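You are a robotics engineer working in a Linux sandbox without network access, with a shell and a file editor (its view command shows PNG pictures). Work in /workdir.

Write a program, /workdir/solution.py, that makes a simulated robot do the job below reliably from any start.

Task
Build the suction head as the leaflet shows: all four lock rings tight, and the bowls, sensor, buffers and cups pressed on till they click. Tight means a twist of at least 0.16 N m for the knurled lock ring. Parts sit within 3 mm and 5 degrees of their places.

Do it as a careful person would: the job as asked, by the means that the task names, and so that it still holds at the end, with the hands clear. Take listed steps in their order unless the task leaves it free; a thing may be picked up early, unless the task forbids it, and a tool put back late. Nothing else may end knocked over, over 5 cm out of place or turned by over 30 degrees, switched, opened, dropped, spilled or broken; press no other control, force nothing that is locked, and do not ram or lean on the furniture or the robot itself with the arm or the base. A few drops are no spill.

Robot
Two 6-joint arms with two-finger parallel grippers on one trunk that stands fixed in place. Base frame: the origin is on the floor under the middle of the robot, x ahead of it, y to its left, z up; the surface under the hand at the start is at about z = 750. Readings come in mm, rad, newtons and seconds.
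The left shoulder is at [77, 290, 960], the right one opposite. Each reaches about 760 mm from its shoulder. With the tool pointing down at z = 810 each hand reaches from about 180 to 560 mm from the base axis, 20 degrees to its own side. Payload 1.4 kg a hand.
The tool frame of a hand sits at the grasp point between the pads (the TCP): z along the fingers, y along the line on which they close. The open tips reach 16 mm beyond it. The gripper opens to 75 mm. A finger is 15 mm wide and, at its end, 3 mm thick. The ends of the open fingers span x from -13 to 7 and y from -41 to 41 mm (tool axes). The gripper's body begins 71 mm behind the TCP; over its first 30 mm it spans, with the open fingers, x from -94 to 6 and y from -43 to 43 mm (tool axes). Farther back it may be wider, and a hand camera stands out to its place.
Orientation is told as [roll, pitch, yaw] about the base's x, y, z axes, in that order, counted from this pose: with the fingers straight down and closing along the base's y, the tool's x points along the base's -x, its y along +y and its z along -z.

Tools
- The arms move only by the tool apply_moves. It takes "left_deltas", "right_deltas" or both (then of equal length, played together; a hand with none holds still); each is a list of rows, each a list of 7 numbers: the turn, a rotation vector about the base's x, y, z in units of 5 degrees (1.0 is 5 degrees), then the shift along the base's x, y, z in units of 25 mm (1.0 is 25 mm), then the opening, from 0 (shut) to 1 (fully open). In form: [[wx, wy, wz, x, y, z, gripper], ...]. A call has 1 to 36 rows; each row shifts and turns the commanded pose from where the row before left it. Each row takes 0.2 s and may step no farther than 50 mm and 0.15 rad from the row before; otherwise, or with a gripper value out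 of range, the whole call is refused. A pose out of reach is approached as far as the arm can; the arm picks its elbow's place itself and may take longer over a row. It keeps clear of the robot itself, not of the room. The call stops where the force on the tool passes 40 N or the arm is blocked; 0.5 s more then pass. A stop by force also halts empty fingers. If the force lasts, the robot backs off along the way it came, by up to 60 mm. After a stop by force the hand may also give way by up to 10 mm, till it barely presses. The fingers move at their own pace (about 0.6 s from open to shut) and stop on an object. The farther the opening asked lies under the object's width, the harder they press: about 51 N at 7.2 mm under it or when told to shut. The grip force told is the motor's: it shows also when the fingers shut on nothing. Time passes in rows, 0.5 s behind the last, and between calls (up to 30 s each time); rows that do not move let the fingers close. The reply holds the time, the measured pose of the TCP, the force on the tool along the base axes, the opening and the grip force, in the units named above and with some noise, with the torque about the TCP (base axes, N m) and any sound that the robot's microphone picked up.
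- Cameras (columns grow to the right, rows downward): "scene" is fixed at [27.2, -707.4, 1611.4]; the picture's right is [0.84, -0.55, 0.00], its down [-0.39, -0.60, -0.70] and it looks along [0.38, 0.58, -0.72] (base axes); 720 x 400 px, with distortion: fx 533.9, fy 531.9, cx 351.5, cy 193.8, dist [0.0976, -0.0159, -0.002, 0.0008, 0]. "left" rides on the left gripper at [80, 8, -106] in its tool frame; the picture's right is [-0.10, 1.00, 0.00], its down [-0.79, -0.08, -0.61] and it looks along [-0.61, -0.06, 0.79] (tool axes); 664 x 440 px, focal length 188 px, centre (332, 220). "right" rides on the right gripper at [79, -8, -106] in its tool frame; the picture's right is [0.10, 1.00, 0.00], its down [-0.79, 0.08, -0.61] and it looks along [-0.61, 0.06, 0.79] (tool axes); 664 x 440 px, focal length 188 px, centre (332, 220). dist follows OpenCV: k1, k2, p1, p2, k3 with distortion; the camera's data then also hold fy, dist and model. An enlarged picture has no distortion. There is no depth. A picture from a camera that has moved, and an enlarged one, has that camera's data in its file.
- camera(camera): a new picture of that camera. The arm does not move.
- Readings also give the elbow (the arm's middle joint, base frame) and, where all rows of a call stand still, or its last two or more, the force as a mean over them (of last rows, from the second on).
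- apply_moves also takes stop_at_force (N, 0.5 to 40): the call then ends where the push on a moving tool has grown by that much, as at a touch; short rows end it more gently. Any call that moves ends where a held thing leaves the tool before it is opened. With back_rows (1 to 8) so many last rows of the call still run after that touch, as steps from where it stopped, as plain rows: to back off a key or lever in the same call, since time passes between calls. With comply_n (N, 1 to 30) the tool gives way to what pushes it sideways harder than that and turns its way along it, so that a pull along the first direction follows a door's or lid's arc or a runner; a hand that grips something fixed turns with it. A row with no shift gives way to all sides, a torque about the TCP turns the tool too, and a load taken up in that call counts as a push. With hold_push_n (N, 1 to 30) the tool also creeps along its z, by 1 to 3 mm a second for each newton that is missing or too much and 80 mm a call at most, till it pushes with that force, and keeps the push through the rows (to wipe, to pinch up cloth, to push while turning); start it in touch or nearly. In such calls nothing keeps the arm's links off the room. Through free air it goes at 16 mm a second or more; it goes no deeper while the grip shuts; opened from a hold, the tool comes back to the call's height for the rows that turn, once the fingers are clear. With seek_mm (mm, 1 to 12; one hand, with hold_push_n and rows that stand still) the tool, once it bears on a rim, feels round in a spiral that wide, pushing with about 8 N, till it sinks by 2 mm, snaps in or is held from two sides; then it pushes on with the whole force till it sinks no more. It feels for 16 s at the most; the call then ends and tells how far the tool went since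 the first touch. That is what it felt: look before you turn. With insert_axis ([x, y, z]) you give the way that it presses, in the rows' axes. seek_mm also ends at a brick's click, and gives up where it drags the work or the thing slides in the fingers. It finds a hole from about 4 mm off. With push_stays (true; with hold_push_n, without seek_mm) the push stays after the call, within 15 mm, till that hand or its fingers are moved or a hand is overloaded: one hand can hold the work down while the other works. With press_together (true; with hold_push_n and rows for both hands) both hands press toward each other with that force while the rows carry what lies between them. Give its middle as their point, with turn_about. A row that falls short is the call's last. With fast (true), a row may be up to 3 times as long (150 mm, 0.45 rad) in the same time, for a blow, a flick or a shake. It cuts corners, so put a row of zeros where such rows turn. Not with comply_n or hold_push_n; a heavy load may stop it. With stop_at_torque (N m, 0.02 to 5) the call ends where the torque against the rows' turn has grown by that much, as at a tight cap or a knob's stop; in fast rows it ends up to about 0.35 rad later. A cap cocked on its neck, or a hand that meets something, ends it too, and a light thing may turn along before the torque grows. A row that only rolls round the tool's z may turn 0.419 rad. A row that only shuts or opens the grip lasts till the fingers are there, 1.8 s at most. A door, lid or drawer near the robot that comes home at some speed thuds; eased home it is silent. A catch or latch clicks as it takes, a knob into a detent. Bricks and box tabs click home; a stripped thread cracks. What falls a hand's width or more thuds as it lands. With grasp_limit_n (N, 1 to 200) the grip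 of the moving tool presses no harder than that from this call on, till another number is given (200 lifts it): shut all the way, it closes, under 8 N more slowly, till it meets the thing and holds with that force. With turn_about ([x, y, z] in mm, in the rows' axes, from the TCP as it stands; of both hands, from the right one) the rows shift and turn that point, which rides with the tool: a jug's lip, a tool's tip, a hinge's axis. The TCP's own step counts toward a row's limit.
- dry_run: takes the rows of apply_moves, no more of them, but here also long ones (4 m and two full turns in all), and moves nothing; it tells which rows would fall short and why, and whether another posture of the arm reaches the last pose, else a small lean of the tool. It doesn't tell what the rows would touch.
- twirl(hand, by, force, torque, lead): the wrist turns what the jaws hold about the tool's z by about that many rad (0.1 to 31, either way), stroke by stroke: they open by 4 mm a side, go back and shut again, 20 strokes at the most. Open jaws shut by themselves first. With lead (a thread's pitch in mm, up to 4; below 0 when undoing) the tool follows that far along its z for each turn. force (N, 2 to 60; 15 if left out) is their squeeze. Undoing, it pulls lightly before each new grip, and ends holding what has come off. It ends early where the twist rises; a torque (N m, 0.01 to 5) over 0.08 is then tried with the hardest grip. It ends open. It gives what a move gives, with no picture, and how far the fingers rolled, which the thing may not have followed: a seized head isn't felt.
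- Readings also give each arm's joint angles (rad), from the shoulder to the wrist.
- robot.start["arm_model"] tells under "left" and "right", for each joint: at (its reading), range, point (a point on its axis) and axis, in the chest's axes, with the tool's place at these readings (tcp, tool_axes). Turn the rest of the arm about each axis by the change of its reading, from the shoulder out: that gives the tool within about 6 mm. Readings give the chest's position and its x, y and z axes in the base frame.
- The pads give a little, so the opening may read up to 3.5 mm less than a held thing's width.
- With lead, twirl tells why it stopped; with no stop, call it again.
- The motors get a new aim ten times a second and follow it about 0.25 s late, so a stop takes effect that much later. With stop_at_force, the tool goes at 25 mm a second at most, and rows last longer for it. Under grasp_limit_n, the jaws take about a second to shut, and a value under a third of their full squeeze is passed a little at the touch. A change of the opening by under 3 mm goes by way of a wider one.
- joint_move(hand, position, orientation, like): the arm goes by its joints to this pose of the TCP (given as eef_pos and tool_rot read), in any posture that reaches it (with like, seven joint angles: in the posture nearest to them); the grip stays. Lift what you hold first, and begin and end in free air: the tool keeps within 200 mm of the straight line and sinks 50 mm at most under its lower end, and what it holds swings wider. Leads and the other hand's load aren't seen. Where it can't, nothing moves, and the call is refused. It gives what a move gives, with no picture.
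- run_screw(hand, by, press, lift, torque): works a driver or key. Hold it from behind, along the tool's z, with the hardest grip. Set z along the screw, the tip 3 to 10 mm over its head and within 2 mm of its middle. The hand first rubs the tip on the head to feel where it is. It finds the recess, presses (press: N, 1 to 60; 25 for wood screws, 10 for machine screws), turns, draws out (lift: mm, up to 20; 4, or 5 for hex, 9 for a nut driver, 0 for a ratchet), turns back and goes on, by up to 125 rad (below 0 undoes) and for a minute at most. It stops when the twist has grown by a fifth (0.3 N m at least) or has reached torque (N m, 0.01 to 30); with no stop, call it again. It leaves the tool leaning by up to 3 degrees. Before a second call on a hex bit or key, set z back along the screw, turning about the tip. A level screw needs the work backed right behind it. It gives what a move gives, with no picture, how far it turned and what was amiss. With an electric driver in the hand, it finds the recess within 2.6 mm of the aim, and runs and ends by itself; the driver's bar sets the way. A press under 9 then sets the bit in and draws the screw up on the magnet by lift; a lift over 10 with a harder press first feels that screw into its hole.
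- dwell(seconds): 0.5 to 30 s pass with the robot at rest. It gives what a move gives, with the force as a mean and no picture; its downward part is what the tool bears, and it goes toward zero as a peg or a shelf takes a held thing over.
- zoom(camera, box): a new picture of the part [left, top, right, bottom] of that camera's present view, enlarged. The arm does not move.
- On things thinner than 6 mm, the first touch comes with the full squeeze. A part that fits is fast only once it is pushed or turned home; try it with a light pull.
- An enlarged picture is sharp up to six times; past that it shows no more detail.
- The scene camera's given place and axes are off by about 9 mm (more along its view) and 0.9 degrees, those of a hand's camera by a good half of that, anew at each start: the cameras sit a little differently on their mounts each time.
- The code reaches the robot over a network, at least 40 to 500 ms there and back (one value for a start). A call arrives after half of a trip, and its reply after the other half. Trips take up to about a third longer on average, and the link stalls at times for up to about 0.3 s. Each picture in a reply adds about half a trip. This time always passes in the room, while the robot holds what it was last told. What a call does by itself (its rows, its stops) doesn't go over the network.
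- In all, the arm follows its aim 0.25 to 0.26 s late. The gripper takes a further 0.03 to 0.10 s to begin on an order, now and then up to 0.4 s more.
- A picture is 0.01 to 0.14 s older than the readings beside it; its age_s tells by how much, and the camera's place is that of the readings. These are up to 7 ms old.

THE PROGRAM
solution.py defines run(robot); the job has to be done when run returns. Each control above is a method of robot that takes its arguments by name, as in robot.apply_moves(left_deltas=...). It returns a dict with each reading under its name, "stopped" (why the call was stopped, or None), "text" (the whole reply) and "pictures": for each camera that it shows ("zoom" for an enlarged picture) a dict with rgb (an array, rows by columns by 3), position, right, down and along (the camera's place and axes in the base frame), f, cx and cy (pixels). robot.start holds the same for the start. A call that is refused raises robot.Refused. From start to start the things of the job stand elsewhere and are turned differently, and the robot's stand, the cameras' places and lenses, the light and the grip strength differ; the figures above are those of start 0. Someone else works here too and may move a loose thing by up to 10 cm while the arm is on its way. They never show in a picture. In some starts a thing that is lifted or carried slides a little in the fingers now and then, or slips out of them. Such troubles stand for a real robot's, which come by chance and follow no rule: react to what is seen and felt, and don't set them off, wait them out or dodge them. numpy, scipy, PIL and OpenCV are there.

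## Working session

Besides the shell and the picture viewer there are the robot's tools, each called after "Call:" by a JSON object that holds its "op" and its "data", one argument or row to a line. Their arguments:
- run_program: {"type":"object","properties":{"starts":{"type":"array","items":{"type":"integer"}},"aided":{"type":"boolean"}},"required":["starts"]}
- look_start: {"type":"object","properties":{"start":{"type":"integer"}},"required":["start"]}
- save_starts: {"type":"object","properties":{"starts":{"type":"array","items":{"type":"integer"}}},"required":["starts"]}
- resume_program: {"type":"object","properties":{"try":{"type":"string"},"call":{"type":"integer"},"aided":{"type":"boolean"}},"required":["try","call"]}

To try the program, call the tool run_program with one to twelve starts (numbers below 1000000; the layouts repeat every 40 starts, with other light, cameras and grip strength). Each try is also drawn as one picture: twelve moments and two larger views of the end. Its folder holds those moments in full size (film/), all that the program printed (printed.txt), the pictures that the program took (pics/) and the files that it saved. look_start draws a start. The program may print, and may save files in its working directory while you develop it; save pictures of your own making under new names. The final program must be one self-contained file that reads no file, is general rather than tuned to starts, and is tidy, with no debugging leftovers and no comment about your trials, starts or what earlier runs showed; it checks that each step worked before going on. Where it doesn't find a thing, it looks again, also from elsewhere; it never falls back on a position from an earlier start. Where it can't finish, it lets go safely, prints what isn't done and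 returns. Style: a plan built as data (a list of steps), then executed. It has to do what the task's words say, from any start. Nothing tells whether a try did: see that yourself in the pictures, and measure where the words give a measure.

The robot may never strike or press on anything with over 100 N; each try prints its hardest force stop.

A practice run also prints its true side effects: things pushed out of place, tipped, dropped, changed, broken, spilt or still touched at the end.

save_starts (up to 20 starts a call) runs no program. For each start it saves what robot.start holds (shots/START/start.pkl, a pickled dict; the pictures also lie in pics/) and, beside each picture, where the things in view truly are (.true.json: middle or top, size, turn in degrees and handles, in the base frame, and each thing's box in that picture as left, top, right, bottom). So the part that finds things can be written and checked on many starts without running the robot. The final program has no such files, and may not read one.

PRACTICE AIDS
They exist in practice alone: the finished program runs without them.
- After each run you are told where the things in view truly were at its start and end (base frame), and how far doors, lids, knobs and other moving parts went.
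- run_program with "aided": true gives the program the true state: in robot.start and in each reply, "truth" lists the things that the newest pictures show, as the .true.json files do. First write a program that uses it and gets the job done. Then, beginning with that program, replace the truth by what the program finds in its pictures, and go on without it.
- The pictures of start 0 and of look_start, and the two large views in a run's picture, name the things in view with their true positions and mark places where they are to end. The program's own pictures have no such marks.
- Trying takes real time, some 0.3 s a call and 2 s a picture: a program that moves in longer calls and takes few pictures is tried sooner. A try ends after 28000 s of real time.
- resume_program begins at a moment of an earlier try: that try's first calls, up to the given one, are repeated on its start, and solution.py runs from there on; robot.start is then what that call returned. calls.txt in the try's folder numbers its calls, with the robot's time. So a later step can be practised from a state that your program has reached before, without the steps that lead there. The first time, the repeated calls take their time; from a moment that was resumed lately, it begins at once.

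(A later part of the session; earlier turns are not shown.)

```bash
cd /workdir && sed -n 300,350p src/c_view.py; cat src/f_arm.py
```

```text
        inside = ((points[:, :2] > box[0, :2]) & (points[:, :2] < box[1, :2])).all(1)
        signs[inside], points[inside, 2] = sign, box[1, 2]
    return points, signs


def find_mat(shots):
    """The mat's rough pose in the robot's base frame, from its blue in several pictures."""
    cell, low = 8.0, np.array([-300.0, -1100.0])
    x, y = np.meshgrid(np.arange(190), np.arange(275))
    ground = np.stack([low[0] + x * cell, low[1] + y * cell, np.full(x.shape, MAT_HEIGHT)], -1)
    evidence = np.zeros(x.shape, np.float32)
    for shot in shots:
        view = View(shot, camera_pose(shot))
        seen = view.sample(mat_evidence(view.rgb), view.project(ground))
        evidence += np.where(seen > 0, seen, 0.5 * seen) * (ground[..., 0] > 60)
    points, signs = mat_pattern(cell / 2)
    best = (-np.inf, None)
    for yaw in np.arange(-70, 71, 2) * DEG:
        cells = np.round(points @ turn(yaw * Z).T / cell).astype(int) + 70
        pattern = np.zeros((141, 141), np.float32)
        np.add.at(pattern, (cells[:, 1], cells[:, 0]), signs)
        _, score, _, at = cv2.minMaxLoc(cv2.filter2D(evidence, -1, pattern, borderType=cv2.BORDER_CONSTANT))
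        if score > best[0]:
            best = (score, pose_of(turn(yaw * Z), [*(low + np.array(at) * cell), MAT_HEIGHT]))
    return best[1]


def search_pose(view, spread, score, rounds):
    """Move a view to the pose that scores best among tries around it; spread is its covariance.

    score takes a function from points to their pixels in each try, and the round's number.
    """
    generator = np.random.default_rng(0)
    root, mean = np.linalg.cholesky(spread), np.zeros(6)
    scatter = 1.3 * np.eye(6)
    for number in range(rounds):
        tries = mean + generator.standard_normal((200, 6)) @ scatter.T
        steps = tries @ root.T
        back = inverse(pose_of(turn(steps[:, 3:]) @ view.pose[:3, :3], view.eye + steps[:, :3]))

        def project(points):
            local = carry(back, points)
            return view.middle + view.f * local[..., :2] / np.maximum(local[..., 2:], 5)

        elite = tries[np.argsort(2 * (tries ** 2).sum(1) - score(project, number))[:20]]
        scatter = np.linalg.cholesky(0.7 * np.cov(elite.T) + 0.3 * scatter @ scatter.T)
        mean = elite.mean(0)
    view.pose = nudged(view.pose, root @ mean)


def align_by_blue(view, spread):
class Arm:
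    """One arm, moved in the mat's frame with its joints' friction made up for."""

    FULL_OPENING = 75.0
    FRICTION = np.array([0.0055, 0.013, 0.013, 0.008, 0.006, 0.006])
    STIFFNESS = np.array([80, 80, 80, 10, 10, 10])  # N m per rad
    DEAD_BAND = np.array([0.0015, 0.001, 0.001, 0.0015, 0.0025, 0.003])

    def __init__(self, robot, hand, mat):
        self.robot, self.hand = robot, hand
        self.side = 1 if hand == "left" else -1
        self.chain = Chain(robot.start, hand)
        self.reading = self.chain.zero
        self.sides, self.snapped = np.zeros(6), False
        self.take(robot.start)
        self.command = self.chain.forward(self.reading)[0]
        shot = robot.start["pictures"][hand]
        self.lens = {"f": shot["f"], "middle": np.array([shot["cx"], shot["cy"]]),
                     "size": np.array(shot["rgb"].shape[1::-1])}
        self.calibration = Calibration(self.chain, inverse(self.command) @ camera_pose(shot), inverse(mat))
        self.opening = self.FULL_OPENING
        self.lead = np.array([-self.FRICTION, self.FRICTION])
        self.held = self.grasp = self.hold = None
        self.intent, self.spoilt = None, []

    # ---- readings

    def take(self, reply):
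        """Keep the readings of a reply."""
        rotation = Rotation.from_euler("xyz", reply[self.hand + "_tool_rot"]).as_matrix() @ TOOL_DOWN
        joints = self.chain.solve(pose_of(rotation, reply[self.hand + "_eef_pos"]))
        told = np.array(reply[self.hand + "_joint angles"])[Chain.JOINTS]
        joints = joints if np.abs(joints - told).max() < 0.03 else told
        self.sides = np.clip(self.sides + (joints - self.reading) / 0.003, -1, 1)
        self.reading = joints
        self.width = reply[self.hand + "_gripper_width"]
        self.snapped |= "snap" in reply["text"]
        self.reply = reply
        return reply

    @property
    def pose(self):
        return self.calibration.tool(self.reading, self.sides)

    @property
    def load(self):
        """Where the held part's foot is."""
        return carry(self.pose, self.hold[:3, 3])

    @property
    def holding(self):
        return bool(self.held) and abs(self.width - GRIPS[self.held.kind][0] + 1.5) < 4

    @property
    def foot(self):
        return carry(self.calibration.base, self.chain.points[0])

    # ---- where it can go

    def ease(self, joints):
        """How far the joints are from their limits and from a straight elbow; below 0 out of reach."""
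        room = np.minimum(joints - self.chain.limits[:, 0], self.chain.limits[:, 1] - joints).min(-1)
        return np.nan_to_num(np.minimum(room - 0.04, joints[..., 2] - self.chain.straight - 0.25), nan=-1)

    def clearance(self, joints, solids, opening=None, enough=30.0):
        """The gap that the arm, its hand and its load leave to the solids in each of these postures."""
        tool, points, _ = self.chain.forward(joints + self.calibration.state[Calibration.OFFSET])
        base = self.calibration.base
        balls = hand_balls(round(opening or max(self.opening, self.width)))
        if self.held and opening is None:
            balls = np.r_[balls, np.pad(carry(self.hold, self.held.shape.hull), ((0, 0), (0, 1)))]
        links = [points[:, 3] + share * (points[:, 2] - points[:, 3]) for share in (0, 0.25, 0.5, 1)]
        links = carry(base, np.stack(links + [points[:, 4]], 1))
        centres = np.concatenate([carry(base @ tool, balls[:, :3]), links], 1)
        solids = solids + [Solid.box(ROBOT_DECK, base)] + [Solid.rod(foot, Z, 60, 200) for foot in carry(base, SHOULDERS)]
        return clearance(solids, centres, np.r_[balls[:, 3], [52] * 5], enough)

    def raised(self, joints, height):
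        """A posture with the tool this high, drawn in toward the foot as far as that needs."""
        pose = self.calibration.rough_tool(joints)
        inward = unit((self.foot - pose[:3, 3]) * [1, 1, 0])
        shifts = max(height - self.calibration.tool(joints, self.sides)[2, 3], 0) * Z + np.arange(0, 200, 10)[:, None] * inward
        options = self.calibration.rough_joints(shifted(pose, shifts))
        return options[np.argmax(self.ease(options) > 0)] if (self.ease(options) > 0).any() else joints

    def sampled(self, waypoints, spacing):
        """Postures along straight runs of the joints, about this far apart at the hand."""
        path = [waypoints[0]]
        for start, end in zip(waypoints, waypoints[1:]):
            poses = self.chain.forward(np.linspace(start, end, 6))[0]
            length = sum(max(np.linalg.norm(step[:3]), 300 * np.linalg.norm(step[3:]))
                         for step in map(step_between, poses, poses[1:]))
            path += list(np.linspace(start, end, int(length / spacing) + 2)[1:]) if length > 0.5 else []

    def ways_to(self, goal):
        """Waypoints to a posture: straight, then over ever greater heights, then by chance detours."""
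        start, generator = self.reading, np.random.default_rng(0)
        yield [start, goal]
        lifted = [(self.raised(start, height), self.raised(goal, height)) for height in (70, 110, 150, 190, 240)]
        for first, last in lifted:
            yield [start, first, last, goal]
        for _ in range(150):
            first, last = (lifted[generator.integers(5)][end] for end in (0, 1))
            via = first + (last - first) * generator.random() + 0.35 * generator.standard_normal(6)
            if self.ease(via) > 0:
                yield [start, first, via, last, goal]

    def route(self, goal, solids):
        """Waypoints to a posture that keep clear of the solids, or None."""
        gaps = self.clearance(np.array([self.reading, goal]), solids)
        best = (-14, None)
        for number, waypoints in enumerate(self.ways_to(goal)):
            path = self.sampled(waypoints, 10)
            along = np.arange(len(path)) * 2.0
            wanted = np.minimum(np.minimum(gaps[0] - 3 + along, gaps[1] - 3 + along[::-1]), 24)
            spare = (self.clearance(path, solids) - wanted).min()
            best = max(best, (spare, waypoints), key=lambda pair: pair[0])
            if best[0] >= (0 if number < 5 else -7):
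                break
        return best[1]

    def behind_deck(self, points, eye, room=0):
        """Whether the robot's own deck, with this room around it, hides each point from an eye."""
        back = inverse(self.calibration.base)
        return crosses_box(carry(back, points), carry(back, eye), ROBOT_DECK + [[0, -room, 0], [room] * 3])

    # ---- moving

    def send(self, commands, **options):
        """Play rows through these commanded joint angles."""
        rows, last, stretch = [], self.command, 3 if options.get("fast") else 1
        for pose in self.chain.forward(np.array(commands))[0]:
            step = step_between(last, pose)
            count = int(max(np.linalg.norm(step[:3]) / 48, np.linalg.norm(step[3:]) / 0.145) / stretch) + 1
            row = [*step[3:] / count / (5 * DEG), *step[:3] / count / 25, self.opening / self.FULL_OPENING]
            rows += [[float(value) for value in row]] * count
            last = pose
        for first in range(0, len(rows), 36):
            self.take(self.robot.apply_moves(**{self.hand + "_deltas": rows[first:first + 36]}, **options))
            if self.reply["stopped"]:
                self.command = self.chain.forward(self.reading)[0]
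                return self.reply
            if "out of reach" in self.reply["text"]:
                print('  SHORT', REC.n)  # DEV
                self.reset_command()
                if np.linalg.norm(last[:3, 3] - self.command[:3, 3]) > 12:
                    raise Trouble("the arm does not get there")
                return self.reply
        self.command = last
        return self.reply

    def follow(self, path, learn=False, **options):
        """Go through joint readings, each joint led by as much as its friction holds it back.
        With learn, the path ends in free air and tells how far that is."""
        commands, at, way, run = [], self.reading, np.zeros(6), np.zeros(6)
        for joints in path:
            going = np.abs(joints - at) > self.DEAD_BAND
            run = np.where(going, joints - at + run * (np.sign(joints - at) == way), run)
            way, at = np.sign(run), np.where(going, joints, at)
            commands.append(at + np.where(way > 0, self.lead[1], np.where(way < 0, self.lead[0], self.lead.mean(0))))
        stopped = self.send(commands, **options)["stopped"]
        if stopped and "torque grew" not in stopped:
            raise Trouble("the arm was " + stopped, self.pose[:3, 3])
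        clear = np.abs(run) > 0.006
        self.sides = np.where(clear, way, self.sides)
        if learn:
            short = np.clip(at - self.reading, -0.008, 0.008) * clear
            self.lead += short * np.where(np.array([[-1], [1]]) == way, 0.35, 0.2)
        return stopped

    def travel(self, goal, solids):
        """Go to a posture through free air."""
        waypoints = self.route(goal, solids)
        if not waypoints:
            raise Trouble("no free way for the arm")
        path = self.sampled(waypoints, 4)
        last = len(path) - 1
        marks, at = [], 0
        while at < last:
            at += max(1, min(10, 3 + at, (last - at + 1) // 2))
            marks.append(at)
        self.follow(path[marks] if marks else [goal], learn=len(marks) > 2)

    def land(self, pose, start, point, within=0.7, tries=4):
        """Bring the tool to a pose from this offset, till a point of it is exact across that way.

        Slow corrections would only stick and slip, so each try is a new brisk approach in
        which every joint moves.  Gives how far the point is off across the way.
        """
        way = unit(start)
        for attempt in range(tries):
            goal = self.calibration.joints(pose, self.sides)
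            back = goal - self.calibration.joints(shifted(pose, -start), self.sides)
            back = np.where(back < 0, -1, 1) * np.maximum(np.abs(back), 0.011)
            goal = self.calibration.joints(pose, -np.sign(back))
            self.follow([goal + back, goal + back, goal + back / 2, goal, goal], learn=True)
            miss = carry(self.pose, point) - carry(pose, point)
            print('  land', miss)  # DEV
            miss = np.linalg.norm(miss - way * (miss @ way))
            if miss < within * (1 + 0.25 * attempt):
                break
        return miss

    def line(self, shift, step):
        """Postures that shift the tool straight from where it is, as far as the arm reaches."""
        shifts = np.linspace(0, 1, int(np.linalg.norm(shift) / step) + 2)[1:, None] * shift
        path = self.calibration.rough_joints(shifted(self.calibration.rough_tool(self.reading), shifts))
        able = self.ease(path) > min(self.ease(self.reading), -0.1) - 0.03
        return path[able] if able[0] else self.reading[None]

    def slide(self, shift, step=6.0):
        self.follow(self.line(shift, step))

    def descend(self, height):
        """Lower the tool straight to a height."""
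        self.slide((height - self.pose[2, 3]) * Z)
        if self.pose[2, 3] > height + 1.5:
            self.slide((height - self.pose[2, 3]) * Z)

    def rise(self, height):
        """Lift the hand till its fingertips and what they hold are at this height."""
        points = np.r_[finger_corners(self.width, 1), finger_corners(self.width, -1)]
        points = np.r_[points, carry(self.hold, self.held.shape.hull)] if self.held else points
        lift = height - carry(self.pose, points)[:, 2].min()
        if lift > 2:
            heights = self.pose[2, 3] + np.linspace(0, lift, int(lift / 20) + 2)
            path = np.array([self.raised(self.reading, z) for z in heights])
            self.follow(path[1:])

    def grip(self, opening, **options):
        """Move the fingers alone."""
        self.opening = float(np.clip(opening, 0, self.FULL_OPENING))
        rows = [[0, 0, 0, 0, 0, 0, self.opening / self.FULL_OPENING]]
        return self.take(self.robot.apply_moves(**{self.hand + "_deltas": rows}, **options))

    def push(self, start, depth, force):
        """Press straight down from a pose, by up to this depth, and ease off again.
        Each joint is led by as much as it gives under its share of the load, so that nothing is pushed aside."""
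        ends = [self.calibration.joints(shifted(start, -way * Z)) for way in (0, depth)]
        tool, points, axes = self.chain.forward(ends[0])
        torques = np.cross(axes, carry(tool, self.hold[:3, 3]) - points) @ Z * -force / 1000
        ends[1] += torques * (1 / self.STIFFNESS + self.calibration.state[Calibration.SAG])
        before = self.pose  # DEV
        self.send([*np.linspace(*ends, 9), *[ends[1]] * 3])
        print('  pushed', force, self.load - PLATE_Z * Z, step_between(before, self.pose)[3:] * 57, self.snapped, self.reply[self.hand + '_force'], self.reply[self.hand + '_ft_torque'], self.reply['stopped'] or '')  # DEV
        self.relax()
        print('  eased', self.load - PLATE_Z * Z, self.reply[self.hand + '_force'])  # DEV

    def relax(self):
        """Command the arm to where it is, so that it presses on nothing."""
        self.send([self.reading, self.reading])

    def reset_command(self):
        """Make the robot's commanded pose the measured one, after a move that fell short."""
        self.command = self.chain.forward(self.reading)[0]
        angles = Rotation.from_matrix(self.command[:3, :3] @ TOOL_DOWN).as_euler("xyz")
        self.take(self.robot.joint_move(hand=self.hand, position=self.command[:3, 3].tolist(),
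                                        orientation=angles.tolist(), like=list(self.reply[self.hand + "_joint angles"])))

    # ---- looking

    def postures_to_see(self, eye, target):
        """Postures that put the camera at the eye with the target in its free view, the easiest first."""
        mount = self.calibration.mount
        sight = frame_along(unit(target - eye)) @ turn(np.arange(24)[:, None] * 15 * DEG * Z)
        rotations = sight @ turn(12 * DEG * Y)
        joints = self.calibration.rough_joints(pose_of(rotations, eye - rotations @ mount[:3, 3]))
        joints = joints[self.ease(joints) > 0]
        return joints[np.argsort(np.abs(joints[:, 5]) + np.abs(joints[:, 4] - np.pi / 2))]

    def picture(self, points=None, margin=0.0):
        """A view of these points, enlarged as far as they allow; the whole view without points."""
        if points is None:
            shot = self.robot.camera(camera=self.hand)["pictures"][self.hand]
        else:
            local = carry(inverse(self.pose @ self.calibration.mount), np.reshape(points, (-1, 3)))
            depth = np.maximum(local[:, 2:], 20)
            pixels = self.lens["middle"] + self.lens["f"] * local[:, :2] / depth
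            room = self.lens["f"] * margin / depth
            size = self.lens["size"]
            low, high = np.clip((pixels - room).min(0), 0, size), np.clip((pixels + room).max(0), 0, size)
            half = size / 2 * np.clip(((high - low) / size).max(), 1 / 6, 0.99)
            middle = np.clip((low + high) / 2, half + 0.01, size - half - 0.01)
            box = [float(value) for value in (*(middle - half), *(middle + half))]
            shot = self.robot.zoom(camera=self.hand, box=box)["pictures"]["zoom"]
        return View(shot, self.pose @ self.calibration.mount)

    def hide_hand(self, view, depth=-100):
        """Leave the hand out of a view's fits, as far as its fingers lie before this depth along the tool's x."""
        for side in (-1, 1):
            view.hide(np.maximum(finger_corners(self.width, side), [depth, -100, -100]), 3, self.calibration.mount)
        view.hide(HAND_CORNERS, 3, self.calibration.mount)

    def find_fingers(self):
        tips = [(x, y, z) for x, z in ((7, 19), (7, -35)) for y in (-48, 48)]
        return self.calibration.find_fingers(self.picture(carry(self.pose, tips), 9), self.width)
```

```bash
cd /workdir && cat src/g_bench.py src/h_grasp.py
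```

```text
# ---------------------------------------------------------------- the bench

class Bench:
    """Both arms, and what is known of the room."""

    STATIONS = [(x, y) for y, xs in ((75, (-160, 20)), (240, (20, -160)), (405, (-160, 20))) for x in xs]

    def __init__(self, robot):
        mat = find_mat(robot.start["pictures"].values())
        self.arms = [Arm(robot, hand, mat) for hand in ("left", "right")]
        self.leaflet = leaflet_solid()
        self.parts, self.refuted = [], []
        self.working = None
        for arm in self.arms:
            arm.find_fingers()
            self.look(arm)

    def solids(self, without=None):
        return fixture_solids() + [self.leaflet] + [part.solid for part in self.parts if part is not without]

    def airspace(self, arm):
        """What a travelling arm keeps clear of: also all the room that a loose part may stand in."""
        return self.solids(arm.held) + [Solid.box([[-1000, -1000, -500], [1000, 1000, 48]])]

    def park(self, arm):
        swing = turn(arm.side * 70 * DEG * Z)
        place = arm.chain.points[0] * [1, 1, 0] + swing @ [240, 0, 1000]
        arm.travel(arm.chain.solve(pose_of(swing @ TOOL_DOWN, place)), self.airspace(arm))

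    def travel(self, arm, goal):
        """Move an arm through the air, with the other one out of its way."""
        if self.working is not arm:
            self.park(self.arms[arm is self.arms[0]])
            self.working = arm
        arm.travel(goal, self.airspace(arm))

    # ---- looking

    def look(self, arm, points=None, margin=0.0):
        """A picture whose pose is fitted to the fixture, if that shows in it."""
        view = arm.picture(points, margin)
        arm.hide_hand(view)
        view.hide_box(ROBOT_DECK + [[-4], [4]], arm.calibration.base)
        view.bare = view.hidden.copy()
        if arm.held:
            arm.held.pose = arm.pose @ arm.hold
        for part in self.parts:
            part.hide_in([view])
        view.located = arm.calibration.locate(view, arm.reading, arm.sides)
        view.uncover(view.bare)
        dev_view(arm, view)  # DEV
        return view

    def viewpoint(self, arm, target, distance, leans=(15, 25, 35, 45, 55, 65), swings=(0, 25, -25), room=28):
        """A posture from which the arm's camera sees a target, with this room past the robot's deck, or None.
        The leans are from the vertical, the swings from the way to the arm's foot."""
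        toward = np.arctan2(*(arm.foot - target)[1::-1])
        for lean in leans:
            for swing in swings:
                eye = target + distance * (np.cos(lean * DEG) * Z + np.sin(lean * DEG) * level(toward + swing * DEG))
                options = arm.postures_to_see(eye, target)[:6]
                if len(options) and not arm.behind_deck(target, eye, room):
                    options = options[arm.clearance(options, self.airspace(arm)) > 12]
                    if len(options) and arm.route(options[0], self.airspace(arm)):
                        return options[0]
        return None

    def aim(self, target, distances, arm=None, **ways):
        """Point a camera at a target: this arm's if it can, else the nearest arm's that can.
        Gives that arm, or None."""
        arms = sorted(self.arms, key=lambda each: np.linalg.norm(each.foot - target)
                      - 120 * (each is self.working) - 1000 * (each is arm))
        for options in (ways, {"leans": range(5, 70, 10), "swings": np.arange(12) * 30, "room": 0}):
            for distance in distances:
                for each in arms:
                    found = self.viewpoint(each, target, distance, **options)
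                    if found is not None:
                        self.travel(each, found)
                        return each
        return None

    def overviews(self, sights, **ways):
        """Whole and enlarged views of the ground around places; sights pairs each with an arm and a swing."""
        wholes, tiles = [], []
        for target, arm, swing in sights:
            arm = self.aim(target, (270, 350, 450), arm, swings=swing + np.array([0, 25, -25]), **ways)
            if arm:
                wholes.append(self.look(arm))
                across = wholes[-1].pose[:3, 0] * 200, wholes[-1].pose[:3, 1] * 125
                tiles.append(self.look(arm, [target + side * way for side in (-1, 1) for way in across]))
        return wholes, tiles

    def survey(self, swing=0, margin=0):
        """Look over the whole bench for the leaflet and the parts."""
        wholes, tiles = self.overviews([(np.array([x, y * arm.side, 0.0]) * (1 + margin / 400), arm, swing)
                                        for arm in self.arms for x, y in self.STATIONS])
        if not self.parts:
            self.leaflet = leaflet_solid(wholes)
        wholes.clear()
        self.take_stock(tiles, AREA + [[0, -margin], [margin, margin]], 0)

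    def look_around(self, place):
        """See anew what lies around a place."""
        centre = np.clip(place * [1, 1, 0], [*AREA[0] + 40, 0], [*AREA[1] - 40, 0])
        tiles = self.overviews([(centre, None, swing) for swing in (70, 0, -70)], leans=(30, 20, 40, 50))[1]
        self.take_stock(tiles, np.maximum(centre[:2] + [[-156], [156]], [AREA[0, 0], -np.inf]), 1)

    def take_stock(self, views, area, strays):
        """Forget the loose parts that the views show to be gone, and find those that are missing,
        and so many more of each kind, which may have come from elsewhere."""
        for part in self.loose():
            seen = views_of(views, part.middle)
            if len(seen) > 1 and (area[0] < part.middle[:2]).all() and (part.middle[:2] < area[1]).all():
                self.unmask(part, seen)
                if part.shape.search(seen, part.pose, (0.7, 0), rounds=2)[1] < SURE:
                    self.parts.remove(part)
                for view in seen:
                    view.uncover(view.bare)
        wanted = {kind: max(count - sum(part.kind == kind for part in self.parts), 0) + strays * bool(self.loose(kind))
                  for kind, count in COUNTS.items()}
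        found = find_parts(views, wanted, self.parts, self.refuted, self.leaflet, area)
        for part in found: print('  found', part.kind, part.middle, part.axis, part.plain)  # DEV
        self.parts += found

    def forget(self, part):
        """Drop a part that is not where it was thought to be."""
        self.parts.remove(part)
        self.refuted.append(part)

    def part_at(self, kind, site):
        """The part of this kind that stands at a site, or None."""
        return next((part for part in self.parts if part.kind == kind and part.axis[2] > 0.95
                     and np.hypot(*(part.pose[:2, 3] - site)) < 6), None)

    def loose(self, kind=None):
        return [part for part in self.parts if not part.fitted and kind in (None, part.kind)]

    def unmask(self, part, views):
        """Hide in the views all that stands in front of a part, and nothing else."""
        for view in views:
            view.uncover(view.bare)
            if Solid.box(LABEL).distance(part.middle[None])[0] < 50:
                view.hide(Solid.box(LABEL).corners, 1)
            depth = np.linalg.norm(part.middle - view.eye)
            for other in self.parts:
                if other is not part and np.linalg.norm(other.middle - view.eye) < depth and not (
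                        other.fitted and np.hypot(*(other.middle - part.middle)[:2]) < 5):
                    other.hide_in([view])

    def confirm(self, arm, part, margin):
        """Refine a loose part's pose by a close view.  Tells if it is still there, unless the deck hides it."""
        view = self.look(arm, part.middle, margin)
        if arm.behind_deck(part.hull, view.eye, 4).mean() > 0.4:
            return True
        self.unmask(part, [view])
        shape, tilt = part.shape, 0.015 * (part.axis[2] < 0.999) + 1e-4
        near, score = shape.search([view], part.pose, (1.3, 0), rounds=3)
        pose, share = shape.fit([view], near, np.diag([0.9, 0.9, 0.4, tilt, tilt, tilt]) ** 2, part.pose)
        print('  confirm', part.kind, round(score, 2), round(share, 2), pose[:3, 3], 'moved', pose[:3, 3] - part.pose[:3, 3])  # DEV
        dev_part([view], shape, pose, 'confirm')  # DEV
        part.plain = score > SURE and np.linalg.norm(pose[:3, 3] - part.pose[:3, 3]) < 4
        if part.plain:
            part.pose = pose if tilt > 0.01 else pose_of(place=pose[:3, 3])
        return part.plain

    def inspect(self, part):
        """Look at a loose part from two sides to see how it lies."""
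        views, arm, shape = [], None, part.shape
        for side in (1, -1):
            swings = side * np.array([50, 70, 30, 100, 130, 10])
            arm = self.aim(part.middle, (180, 240, 330, 450), arm, leans=(35, 25, 45, 15, 55), swings=swings)
            if not arm:
                raise Trouble(f"no camera can be pointed at the {part.kind}")
            self.look(arm)
            views.append(self.look(arm, part.middle, 34 + 0.55 * shape.length))
        self.unmask(part, views)
        pose, score = shape.search(views, shape.placed(part.middle, Z), (5.0, 0), True)
        bands = [*np.array_split(all_axes(240), 8), *np.array_split(shape.lying_axes(48), 2)]
        rough = sorted((best_guess(views, shape, part.middle, band, 9) for band in bands), key=lambda guess: -guess[1])
        leaning, better = max((shape.search(views, guess, (1.8, 7 * DEG), True, 6)
                               for guess, _ in rough[:3] + [(part.pose, 0)]), key=lambda guess: guess[1])
        print('  inspect', part.kind, round(score, 2), round(better, 2), leaning[:3, 2])  # DEV
        tilt = 1e-4
        if better > score + 0.04 and (leaning[2, 2] < 0.98 or not on_open_mat(part.middle)):
            pose, score, tilt = leaning, better, 0.05
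        pose = shape.fit(views, pose, np.diag([3, 3, 0.4 + 12 * tilt, tilt, tilt, tilt]) ** 2)[0]
        dev_part(views, shape, pose, 'inspect')  # DEV
        if score < SURE:
            self.forget(part)
            raise Trouble(f"the {part.kind} is gone from its place", part.middle)
        part.pose, part.plain = pose if tilt > 0.01 else pose_of(place=pose[:3, 3]), True

    def height_of(self, arm, part, highest):
        """How high over the plate an upright part's foot is seen at its site; None if it is not seen there."""
        view, shape = self.look(arm, part.hull, 22), part.shape
        self.unmask(part, [view])
        lifts = np.arange(-4, highest + PLATE_Z - part.pose[2, 3] + 4, 0.5)
        shifts = np.array([(x, y, z) for x in (-0.6, 0, 0.6) for y in (-0.6, 0, 0.6) for z in lifts])
        scores = shape.score([view], (part.middle + shifts)[None], Z[None])[0]
        best = np.argmax(scores - 0.04 * (np.abs(shifts[:, 2]) > 2))
        pose, share = shape.fit([view], shifted(part.pose, shifts[best]),
                                np.diag([0.3, 0.3, 5, 0.002, 0.002, 0.002]) ** 2, part.pose)
        print('  height', part.kind, round(scores[best], 2), round(share, 2), pose[:3, 3] - PLATE_Z * Z)  # DEV
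        dev_part([view], shape, pose, 'height')  # DEV
        return pose[2, 3] - PLATE_Z if scores[best] > SURE else None
# ---------------------------------------------------------------- planning grips

GRIPS = {"spring": (14.5, (16, 13, 20)), "ring": (26, (10, 12)), "filter": (20, (14, 18)), "bowl": (33, (24, 18)),
         "sensor": (18, (42, 32, 50)), "buffer": (18, (36, 28, 44)), "cup": (40, (33, 35))}
PADS = np.array([(0, 0, 10), (3, 0, 13), (-3, 0, 13)])


def hold_at(tilt, height, pad=PADS[0]):
    """A part's pose in the tool frame when its axis crosses this point of the pads at this height,
    with the hand tilted from that axis toward its camera's side."""
    rotation = turn(-tilt * DEG * Y) @ TOOL_DOWN
    return inverse(pose_of(rotation, height * Z - rotation @ pad))


@cache
def holds_of(kind):
    """All the ways to hold a part, and what each of them costs."""
    ways = [(hold_at(tilt, height, pad), abs(tilt - 10) / 50 + 0.3 * rank + 0.8 * (order > 0))
            for tilt in range(-170, 181, 10)
            for rank, height in enumerate(GRIPS[kind][1]) for order, pad in enumerate(PADS)]
    return tuple(np.array(column) for column in zip(*ways))


def posture_costs(arm, tools, rise, opening, solids, slack=0.0):
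    """What it costs the arm to have its tool at each of these poses and to lift it by rise.
    With a slack of 1, the margins that a plan keeps are used up.  Poses that have failed cost more."""
    costs = np.full(tools.shape[:-2], np.inf)
    low, high = (arm.calibration.rough_joints(shifted(tools, lift * Z)) for lift in (4, rise))
    ease = np.minimum(arm.ease(low), arm.ease(high))
    able = (ease > 0.03 - 0.08 * slack) & (tools[..., 2, 2] < -0.25 + 0.1 * slack)
    if able.any():
        near = [solid for solid in solids if solid.distance(tools[able][:1, :3, 3])[0] < 330]
        gaps = arm.clearance(low[able], near, opening, 14.0)
        free = gaps > 5.5 - 3.5 * slack
        gaps[free] = np.minimum(gaps[free], arm.clearance(high[able][free], [], opening, 14.0))
        costs[able] = np.where(gaps > 5.5 - 3.5 * slack, 4 * ramp(gaps, 12, 2) + 2.3 * ramp(ease[able], 0.35, -0.05)
                               + 0.2 * np.abs(low[able][:, 5]), np.inf)
    eyes = tools[..., :3, :3] @ arm.calibration.mount[:3, 3] + tools[..., :3, 3]
    costs += sum(1.5 * arm.behind_deck(tools[..., :3, 3] - 15 * Z, eyes + lift * Z, 4) for lift in (0, 50))
    for pose in arm.spoilt:
        costs += 3 * ((np.linalg.norm(tools[..., :3, 3] - pose[:3, 3], axis=-1) < 25)
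                      & ((tools[..., :3, :3] * pose[:3, :3]).sum((-1, -2)) > 1 + 2 * np.cos(35 * DEG)))
    return costs


def spun(pose, count):
    """A part's pose in so many clockwise turns about its axis."""
    turns = turn(np.arange(count)[:, None] * -2 * np.pi / count * Z)
    return pose_of(frame_toward(pose[:3, 2], Z + 1e-3 * X) @ turns, pose[:3, 3])


class Stop:
    """A pose at which a part may be taken or left, with each arm's best tool pose for each hold."""

    def __init__(self, bench, part, pose, rise=60, room=7, slack=0.0):
        self.pose, self.rise, self.opening = pose, rise, GRIPS[part.kind][0] + 2 * room
        tools = spun(pose, 24) @ inverse(holds_of(part.kind)[0])[:, None]
        costs = np.array([posture_costs(arm, tools, rise, self.opening, bench.solids(part), slack)
                          for arm in bench.arms])
        self.costs, self.tools = costs.min(2), tools[np.arange(len(tools)), costs.argmin(2)]


@dataclass
class Move:
    """One carry of a part by one arm."""
    cost: float
    arm: Arm
    hold: np.ndarray
    start: Stop
    tool: np.ndarray
    end: Stop


def best_move(bench, kind, starts, end):
    holds, costs = holds_of(kind)
    totals = np.array([start.costs + end.costs + costs for start in starts])
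    totals += np.array([[0.4 * (arm is not bench.working)] for arm in bench.arms])
    first, arm, hold = np.unravel_index(np.argmin(totals), totals.shape)
    return Move(totals.min(), bench.arms[arm], holds[hold], starts[first], starts[first].tools[arm, hold], end)


def free_spots(bench, part, toward):
    """Places on the open mat with room around them, those on the way to a point first."""
    spots = np.array([(x, y, 0) for x in range(-170, 61, 38) for y in range(-370, 371, 37)], float)
    room = clearance(bench.solids(part)[2:], (spots + 8 * Z)[:, None], [0], 60.0)
    spots = spots[(room > part.shape.radius + 20) & [on_open_mat(spot, part.shape.radius + 14) for spot in spots]]
    detours = np.linalg.norm(spots - part.middle, axis=1) ** 2 + np.linalg.norm(spots - toward, axis=1) ** 2
    kept = []
    for spot in spots[np.argsort(detours)]:
        if all(np.linalg.norm(spot - other) > 60 for other in kept):
            kept.append(spot)
    return kept


def plan_move(bench, part, goal):
    """The next carry that brings a part toward the goal: there at once, or by way of
    a spot on the mat where it is stood up or, if it cannot be, laid down another way."""
    shape = part.shape
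    poses = [part.pose]
    if part.kind in ("spring", "filter") and part.axis[2] < 0.9:
        poses.append(shape.placed(part.middle, -part.axis))
    starts = [Stop(bench, part, pose) for pose in poses]
    if min(start.costs.min() for start in starts) == np.inf:
        starts = [Stop(bench, part, pose, 40, 4.5, 1.0) for pose in poses]
    direct = best_move(bench, part.kind, starts, goal)
    if direct.cost < np.inf:
        return direct
    onward, routes = [(goal, 0)], []
    for spot in free_spots(bench, part, goal.pose[:3, 3]):
        stand = Stop(bench, part, pose_of(place=spot), room=5)
        rest, first = (best_move(bench, part.kind, *ends) for ends in (([stand], goal), (starts, stand)))
        onward.append((stand, rest.cost + 5))
        routes += [(first.cost + rest.cost, first)] if first.cost + rest.cost < np.inf else []
        if len(routes) >= 4:
            break
    for spot in [] if routes else free_spots(bench, part, part.middle)[:8]:
        axes = shape.lying_axes(8)
        for centre, axis in zip(shape.resting(np.tile(spot, (8, 1, 1)), axes)[:, 0], axes):
            bed = Stop(bench, part, shape.placed(centre, axis), room=5)
            first = best_move(bench, part.kind, starts, bed)
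            rest = min(best_move(bench, part.kind, [bed], stop).cost + further for stop, further in onward)
            routes += [(first.cost + rest, first)] if first.cost + rest < np.inf else []
        if len(routes) >= 4:
            break
    if not routes:
        raise Trouble(f"no way to grip the {part.kind}", part.middle)
    return min(routes, key=lambda route: route[0])[1]
```

```bash
cd /workdir && cat src/i_hands.py src/j_plan.py
```

```text
# ---------------------------------------------------------------- handling

def moved_with(tool, before, after):
    """A tool pose that keeps its place on a part whose foot and axis have changed."""
    across = np.cross(before[:3, 2], after[:3, 2])
    rotation = turn(unit(across) * angle_between(before[:3, 2], after[:3, 2]))
    return pose_of(rotation @ tool[:3, :3], after[:3, 3] + rotation @ (tool[:3, 3] - before[:3, 3]))


def hover_over(bench, part, goal):
    """Plan a loose part's next carry toward the goal, and go over it with the hand that is to take it."""
    for _ in range(3):
        if not part.plain:
            bench.inspect(part)
        move = plan_move(bench, part, goal)
        arm, part.pose = move.arm, move.start.pose
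        print('pick', part.kind, part.middle, part.axis, arm.hand, 'tilt %.0f cost %.1f' % (np.degrees(np.arctan2(-move.hold[0, 2], -move.hold[2, 2])), move.cost), 'direct' if move.end is goal else move.end.pose[:3, 2:].T.ravel())  # DEV
        arm.opening, arm.intent = move.start.opening, move.tool
        bench.travel(arm, arm.raised(arm.calibration.joints(move.tool), max(move.tool[2, 3] + 45, 85)))
        bench.look(arm)
        if bench.confirm(arm, part, 45):
            return move
    raise Trouble(f"the {part.kind} is not seen at one place", part.middle)


def pick(bench, part, move):
    """Get the fingers around a part, grip it and lift it."""
    arm = move.arm
    for attempt in range(3):
        tool = moved_with(move.tool, move.start.pose, part.pose)
        above = part.hull[:, 2].max() + 4 - carry(tool, finger_corners(arm.opening, 1))[:, 2].min()
        if not attempt:
            arm.follow([arm.calibration.joints(shifted(tool, (above + 14) * Z))])
        arm.land(shifted(tool, above * Z), 10 * Z, PADS[0], 1.3, 3)
        arm.descend(tool[2, 3])
        if not bench.confirm(arm, part, 36):
            raise Trouble(f"the {part.kind} is not between the fingers")
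        miss = carry(inverse(arm.pose), carry(moved_with(move.tool, move.start.pose, part.pose), PADS[0])) - PADS[0]
        print('  at part', miss)  # DEV
        if (np.abs(miss) < np.array([3.0, 2.3, 3.0]) + 0.7 * attempt).all():
            break
        arm.slide((above + 10) * Z)
    else:
        raise Trouble(f"the fingers do not get around the {part.kind}", part.middle)
    hold = inverse(arm.pose) @ part.pose
    arm.grip(0)
    arm.held, arm.hold = part, pose_of(frame_along(unit(hold[:3, 2] * [1, 0, 1])), hold[:3, 3] * [1, 0, 1])
    arm.grasp, part.plain = arm.hold, False
    if not arm.holding:
        arm.held = None
        bench.forget(part)
        raise Trouble(f"the fingers did not shut on the {part.kind}", part.middle)
    arm.slide(25 * Z)
    arm.rise(PLATE_Z + STEM_HEIGHT + 6 if ground_height(part.middle) == PLATE_Z else 60)
    check_hold(arm, bench.look(arm, carry(arm.pose @ arm.hold, part.shape.hull), 14))


def check_hold(arm, view):
    """Measure anew how the held part sits in the fingers."""
    part, shape = arm.held, arm.held.shape
    if not arm.holding:
        raise Trouble(f"the {part.kind} has slipped from the fingers")
    tool = view.pose @ inverse(arm.calibration.mount)
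    view.uncover(0 * view.bare)
    arm.hide_hand(view, 0)
    expected = tool @ arm.grasp
    frame = np.kron(np.eye(2), frame_toward(expected[:3, 2], tool[:3, 1]))
    slid = shape.slipped(view, expected, tool)
    if slid is not None:
        expected = shape.fit([view], slid, frame @ np.diag([0.4, 3, 3, 0.02, 0.005, 0.005]) ** 2 @ frame.T,
                             depth={"spring": 8.0, "ring": 3.0}.get(part.kind, 1.0))[0]
    part.pose, share = shape.fit([view], expected, frame @ np.diag([0.4, 0.5, 1.5, 0.015, 0.012, 0.012]) ** 2 @ frame.T)
    print('  hold', round(part.score([view]), 2), round(share, 2), 'w %.1f' % arm.width, frame.T @ np.r_[part.pose[:3, 3] - expected[:3, 3], np.cross(expected[:3, 2], part.axis) * 57])  # DEV
    dev_part([view], shape, part.pose, 'hold')  # DEV
    arm.grasp, arm.hold = inverse(tool) @ expected, inverse(tool) @ part.pose


def carry_over(bench, arm, pose, rise, height):
    """Carry the held part to this height over a pose.  Gives that pose, turned as suits the arm."""
    part, poses = arm.held, spun(pose, 48)
    costs = posture_costs(arm, poses @ inverse(arm.hold), rise, GRIPS[part.kind][0] + 8, bench.solids(part), 1.0)
    if costs.min() == np.inf:
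        raise Trouble(f"the {part.kind} cannot be brought to its place as it is held")
    pose = poses[np.argmin(costs)]
    arm.intent = pose @ inverse(arm.hold)
    bench.travel(arm, arm.calibration.joints(shifted(pose, height * Z) @ inverse(arm.hold)))
    bench.look(arm)
    return pose


def poise(bench, arm, pose, within):
    """Hold the part at a pose in free air, as exactly as that across the way down."""
    for attempt in range(4):
        held = carry(arm.pose @ arm.hold, arm.held.shape.hull)
        check_hold(arm, bench.look(arm, np.r_[held, [pose[:3, 3], [*pose[:2, 3], PLATE_Z]]], 22))
        miss = arm.load - pose[:3, 3]
        print('  over', miss, (arm.pose @ arm.hold)[:2, 2] * 57)  # DEV
        if attempt and np.hypot(*miss[:2]) < within * (0.7 + 0.3 * attempt):
            return
        arm.land(moved_with(arm.pose, arm.pose @ arm.hold, pose), 9 * Z, arm.hold[:3, 3], 0.8 * within)


def lower(arm, foot):
    """Lower the held part in short stages till its foot is at a point, or it is held up or pushed aside."""
    while arm.load[2] > foot[2] + 1.5:
        before, stage = arm.load[2], min(arm.load[2] - foot[2], 14)
        arm.slide(-stage * Z)
        print('  lower', arm.load - PLATE_Z * Z, arm.reply[arm.hand + '_force'], arm.snapped)  # DEV
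        if before - arm.load[2] < 0.55 * stage or np.hypot(*(arm.load - foot)[:2]) > 4.5:
            return


def let_go(arm):
    """Open the fingers a little and lift them clear of the part."""
    arm.relax()
    part, arm.held = arm.held, None
    part.pose = arm.pose @ arm.hold
    arm.grip(arm.width + 10)
    tips = carry(arm.pose, finger_corners(arm.width, 1))[:, 2].min()
    arm.slide((part.hull[:, 2].max() + 5 - tips) * Z, 8.0)
    return part


def lay_down(bench, arm, pose):
    """Leave the held part on the mat."""
    pose = carry_over(bench, arm, pose, 40, 30)
    poise(bench, arm, shifted(pose, 8 * Z), 4.0)
    lower(arm, pose[:3, 3] - 2 * Z)
    let_go(arm)
    arm.rise(60)


def put_aside(bench, arm):
    """Leave the held part on a free spot of the mat, standing if it is held so that it can."""
    part, shape = arm.held, arm.held.shape
    axes = np.r_[[Z], shape.lying_axes(8), [-Z]]
    spots = free_spots(bench, part, arm.load)
    for axis in axes:
        for spot in spots:
            pose = shape.placed(shape.resting(spot[None, None], axis[None])[0, 0], axis)
            tools = spun(pose, 48) @ inverse(arm.hold)
            if posture_costs(arm, tools, 40, arm.width + 10, bench.solids(part), 0.7).min() < np.inf:
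                return lay_down(bench, arm, pose)
    raise Trouble(f"no spot to put the {part.kind} down")


def sweep_around(bench, ring):
    """The arm and the tool poses that make the longest clockwise stroke around a ring on its stem."""
    options = []
    for arm in bench.arms:
        for tilt in range(0, 51, 10):
            tools = spun(ring.pose, 48) @ inverse(hold_at(tilt, 10))
            able = np.tile(posture_costs(arm, shifted(tools, -10 * Z), 40, 36, bench.solids(ring)) < 4.5, 2)
            for first in np.flatnonzero(able[:48] & ~able[47:95]):
                count = np.argmin(able[first:])
                worth = min(count, 28) - tilt / 5 + 2 * (arm is bench.working)
                options += [(worth, arm, tools[(first + np.arange(count)) % 48])] if count > 6 else []
    if not options:
        raise Trouble("no hand can turn a ring")
    return max(options, key=lambda option: option[0])[1:]


def grip_ring(arm, tools):
    """Shut the fingers on a ring.  Gives the postures that turn it along the tool poses."""
    arm.grip(0)
    if abs(arm.width - GRIPS["ring"][0] + 1.5) > 3:
        raise Trouble("the fingers did not shut on the ring")
    return [arm.calibration.joints(tool) for tool in shifted(tools, -2 * Z)]


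def stroke(arm, tools, brisk):
    """Grip a ring, turn it along the tool poses, let it go and turn back.
    Gives how far the hand turned and whether the twist stopped it."""
    path = grip_ring(arm, tools)
    stopped = arm.follow(path[:0:-3 if brisk else -1][::-1], stop_at_torque=TWIST, fast=brisk)
    reached = np.argmax(np.einsum("nij,ij->n", tools[:, :3, :3], arm.pose[:3, :3]))
    print('  stroke', brisk, reached * 7.5, 'w', arm.width, carry(arm.pose, PADS[0]) - carry(tools[reached], PADS[0]), arm.reply[arm.hand + '_force'], arm.reply[arm.hand + '_ft_torque'], arm.reply['t'], 'STOP' if stopped else '')  # DEV
    arm.grip(36)
    arm.follow([arm.calibration.joints(tool) for tool in [*tools[:max(reached, 1):3][::-1], tools[0]]], fast=True)
    return reached * 2 * np.pi / 48, bool(stopped)


def cinch(arm, tools):
    """Twist a ring on in small steps, and let go while it bears the twist.  Tells if that made it tight."""
    path = grip_ring(arm, tools[:5])
    for joints in np.linspace(path[0], path[-1], 11)[1:]:
        arm.follow([joints] * 3)
        twist = arm.reply[arm.hand + "_ft_torque"][2] - WRIST_FRICTION
        print('  cinch %.2f' % twist, arm.reply[arm.hand + '_force'])  # DEV
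        if twist > TWIST:
            break
    arm.grip(36)
    arm.follow([arm.calibration.joints(tools[0])])
    return twist > TWIST
# ---------------------------------------------------------------- the job

@dataclass(eq=False)
class Step:
    """What to do with a kind of part at a site.  The heights are those of the part's foot over the plate:
    where it is clear of all that stands there, where it meets the lip that guides it, and where it ends."""
    action: object
    kind: str
    site: tuple
    clear: float
    lip: float
    seat: float

    def __str__(self):
        return f"{self.action.__name__.replace('_', ' ')} the {self.kind} at {self.site}"

    def foot(self, height):
        return np.array([*self.site, PLATE_Z + height])


def choose_part(bench, step):
    """The loose part that suits a step best, and the stop at its site.  Searches if none is known."""
    for swing, margin in ((40, 0), (-40, 60), (0, 140)):
        if not bench.loose(step.kind):
            bench.survey(swing, margin)
    parts = bench.loose(step.kind)
    if not parts:
        bench.refuted.clear()
        raise Trouble(f"no loose {step.kind} is to be seen")
    goal = Stop(bench, parts[0], pose_of(place=step.foot(step.seat)), step.clear - step.seat + 16, 4)

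    def cost(part):
        direct = best_move(bench, part.kind, [Stop(bench, part, part.pose)], goal).cost
        return min(direct, 20) + 3 * (not part.plain) + 30 * part.failures + np.linalg.norm(part.middle - goal.pose[:3, 3]) / 200

    return bench.part_at(step.kind, step.site) or min(parts, key=cost), goal


def fetch(bench, step):
    """Take up a part so that it can go to its site.  Gives the arm that holds it."""
    part, goal = choose_part(bench, step)
    part.failures += 1
    for _ in range(4):
        move = hover_over(bench, part, goal)
        pick(bench, part, move)
        if move.end is goal:
            return move.arm
        lay_down(bench, move.arm, move.end.pose)
    raise Trouble(f"the {part.kind} does not come to stand as needed")


def enter(bench, arm, step, depth):
    """Lower the held part into its place, at least to this height.  Where it does not go in,
    it is tried nearer to the camera and farther, for that is the way in which a picture tells least."""
    pose = carry_over(bench, arm, pose_of(place=step.foot(step.seat)), step.clear - step.seat + 16,
                      step.clear - step.seat + 16)
    sight = unit((arm.pose @ arm.calibration.mount)[:3, 2] * [1, 1, 0])
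    for offset in (0, 0, 1.8, -1.8, 3.6, -3.6):
        poise(bench, arm, pose_of(pose[:3, :3], step.foot(step.clear + 3) + offset * sight), 0.9)
        arm.snapped = False
        lower(arm, step.foot(step.seat - 1))
        if arm.load[2] < PLATE_Z + depth and np.hypot(*(arm.load[:2] - step.site)) < 4.5:
            return
        print('  NOT IN', offset)  # DEV
        arm.slide((PLATE_Z + step.clear + 10 - arm.load[2]) * Z)
    raise Trouble(f"the {step.kind} does not go into its place")


def leave(arm, step):
    """Let the part go at its site, and lift the fingers over it."""
    part = arm.held
    part.fitted = True
    let_go(arm)
    part.pose = pose_of(place=step.foot(step.seat))
    arm.slide((PLATE_Z + max(step.clear + 8, step.seat + part.shape.length + 14)
               - carry(arm.pose, finger_corners(arm.width, 1))[:, 2].min()) * Z, 12.0)


def seen_height(bench, step, part, within):
    """How high a part is seen at its site, or None.  Unless that is at its seat, it is looked at from other sides."""
    heights = [bench.height_of(bench.working, part, step.lip)]
    for swing in (40, -40):
        if heights[-1] is None or heights[-1] > step.seat + within:
            arm = bench.aim(part.middle, (160, 220, 300), leans=(45, 35, 55), swings=swing * np.array([1, 1.6, 0.4]))
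            if arm:
                bench.look(arm)
                heights.append(bench.height_of(arm, part, step.lip))
    return next((height for height in heights[::-1] if height is not None), None)


def check_seat(bench, step):
    """See that a part sits at its site; if it does not, it counts as loose again."""
    part = bench.part_at(step.kind, step.site)
    height = seen_height(bench, step, part, 2.5)
    if height is None:
        bench.parts.remove(part)
        raise Trouble(f"the {part.kind} is not at its place", part.middle)
    if height > step.seat + 3:
        part.pose, part.fitted, part.plain = pose_of(place=step.foot(height)), False, True
        raise Trouble(f"the {part.kind} does not sit in its place")


def is_set(bench, step):
    part = bench.part_at(step.kind, step.site)
    return part is not None and part.fitted


def slip_on(bench, step):
    """Set a part over its post."""
    if not is_set(bench, step):
        arm = fetch(bench, step)
        enter(bench, arm, step, max(step.seat + 5, step.lip - 24))
        leave(arm, step)
    check_seat(bench, step)


def press_on(bench, step):
    """Set a part in its place and press it till it clicks."""
    if not is_set(bench, step):
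        arm = fetch(bench, step)
        enter(bench, arm, step, step.lip - 3)
        for force in (10, 17, 24):
            if not arm.snapped:
                upright = pose_of(place=[*step.site, arm.load[2]])
                arm.push(moved_with(arm.pose, arm.pose @ arm.hold, upright),
                         max(arm.load[2] - PLATE_Z - step.seat, 0), force)
        if not arm.snapped:
            raise Trouble(f"the {step.kind} does not click")
        leave(arm, step)
    check_seat(bench, step)


def tighten(bench, step):
    """Screw a ring down in strokes, till it bears the twist that makes it tight."""
    ring = bench.part_at(step.kind, step.site)
    arm, tools = sweep_around(bench, ring)
    print('sweep', arm.hand, len(tools) * 7.5, np.degrees(np.arccos(min(1, -tools[0, 2, 2]))))  # DEV
    arm.opening, top, tight = 36, ring.pose[2, 3], False
    bench.travel(arm, arm.raised(arm.calibration.joints(tools[0]), tools[0, 2, 3] + 35))
    bench.look(arm)
    arm.land(shifted(tools[0], 16 * Z), 9 * Z, PADS[0], 1.2)
    arm.descend(tools[0][2, 3])
    for _ in range(int(9 * 48 / (len(tools) - 1))):
        left, sunk = ring.pose[2, 3] - PLATE_Z - step.seat, shifted(tools, (ring.pose[2, 3] - top) * Z)
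        turned, stopped = stroke(arm, sunk, left > PITCH * (0.6 + len(tools) / 48))
        ring.pose = shifted(ring.pose, -min(PITCH * turned / (2 * np.pi), left) * Z)
        tight = stopped and cinch(arm, sunk)
        if tight:
            break
    arm.slide(24 * Z)
    ring.pose = pose_of(place=step.foot(step.seat))
    height = seen_height(bench, step, ring, 1.5)
    if height is not None and height > step.seat + 1.5:
        ring.pose, tight = pose_of(place=step.foot(height)), False
    if not tight:
        raise Trouble("the ring is not tight")


PLAN = [
    *(Step(slip_on, "spring", stem, 56, 56, 0) for stem in STEMS),
    *(step for stem in STEMS for step in (Step(slip_on, "ring", stem, 56, 56, 34),
                                          Step(tighten, "ring", stem, 56, 34, 26.5))),
    *(Step(slip_on, "filter", seat, 20, 20, 7) for seat in SEATS),
    *(Step(press_on, "bowl", seat, 31, 7, 0) for seat in SEATS),
    Step(press_on, "sensor", SENSOR_HOLE, 0, 0, -14),
    *(Step(press_on, "buffer", hole, 0, 0, -14) for hole in BUFFER_HOLES),
    *(Step(press_on, "cup", stem, 56, 56, 43) for stem in STEMS),
]


def free_hand(bench):
    """Get the working hand empty and clear of everything.  Gives where a part fell from it, if one did."""
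    arm, fell = bench.working, None
    arm.grip(arm.opening)
    arm.relax()
    if arm.held and not arm.holding:
        bench.parts.remove(arm.held)
        fell, arm.held = arm.load, None
    if not arm.held and arm.opening < 1:
        arm.grip(arm.width + 10)
    arm.slide(20 * Z)
    arm.rise(PLATE_Z + STEM_HEIGHT + 8)
    if arm.held:
        put_aside(bench, arm)
    return fell


def carry_out(robot, bench, step):
    """Do a step, and after a mishap sort things out and do it anew.  Tells if it is done."""
    trouble = None
    for _ in range(9):
        try:
            if trouble:
                fell = free_hand(bench)
                place = getattr(trouble, "place", None) if fell is None else fell
                if place is not None:
                    bench.look_around(place)
            step.action(bench, step)
            for arm in bench.arms:
                arm.intent, arm.spoilt = None, []
            return True
        except (Trouble, robot.Refused) as mishap:
            print(f"{step}: {mishap}")
            print('TROUBLE', REC.n)  # DEV
            trouble, arm = mishap, bench.working
            arm.intent, arm.spoilt = None, arm.spoilt + [arm.intent] * (arm.intent is not None)
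            DEV['troubles'] = DEV.get('troubles', 0) + 1  # DEV
            if DEV['troubles'] > LIMIT: return False  # DEV
    return False


def finish(robot, bench):
    """Let go of whatever is held, and take both hands away."""
    for tidy in (free_hand, lambda bench: bench.park(bench.working)):
        for _ in range(2):
            try:
                tidy(bench)
                break
            except (Trouble, robot.Refused) as mishap:
                print(f"clearing the hands: {mishap}")


def run(robot):
    bench = Bench(robot)
    bench.survey()
    todo = list(PLAN)
    while todo and carry_out(robot, bench, todo[0]):
        todo.pop(0)
    finish(robot, bench)
    for step in todo:
        print(f"not done: {step}")
```

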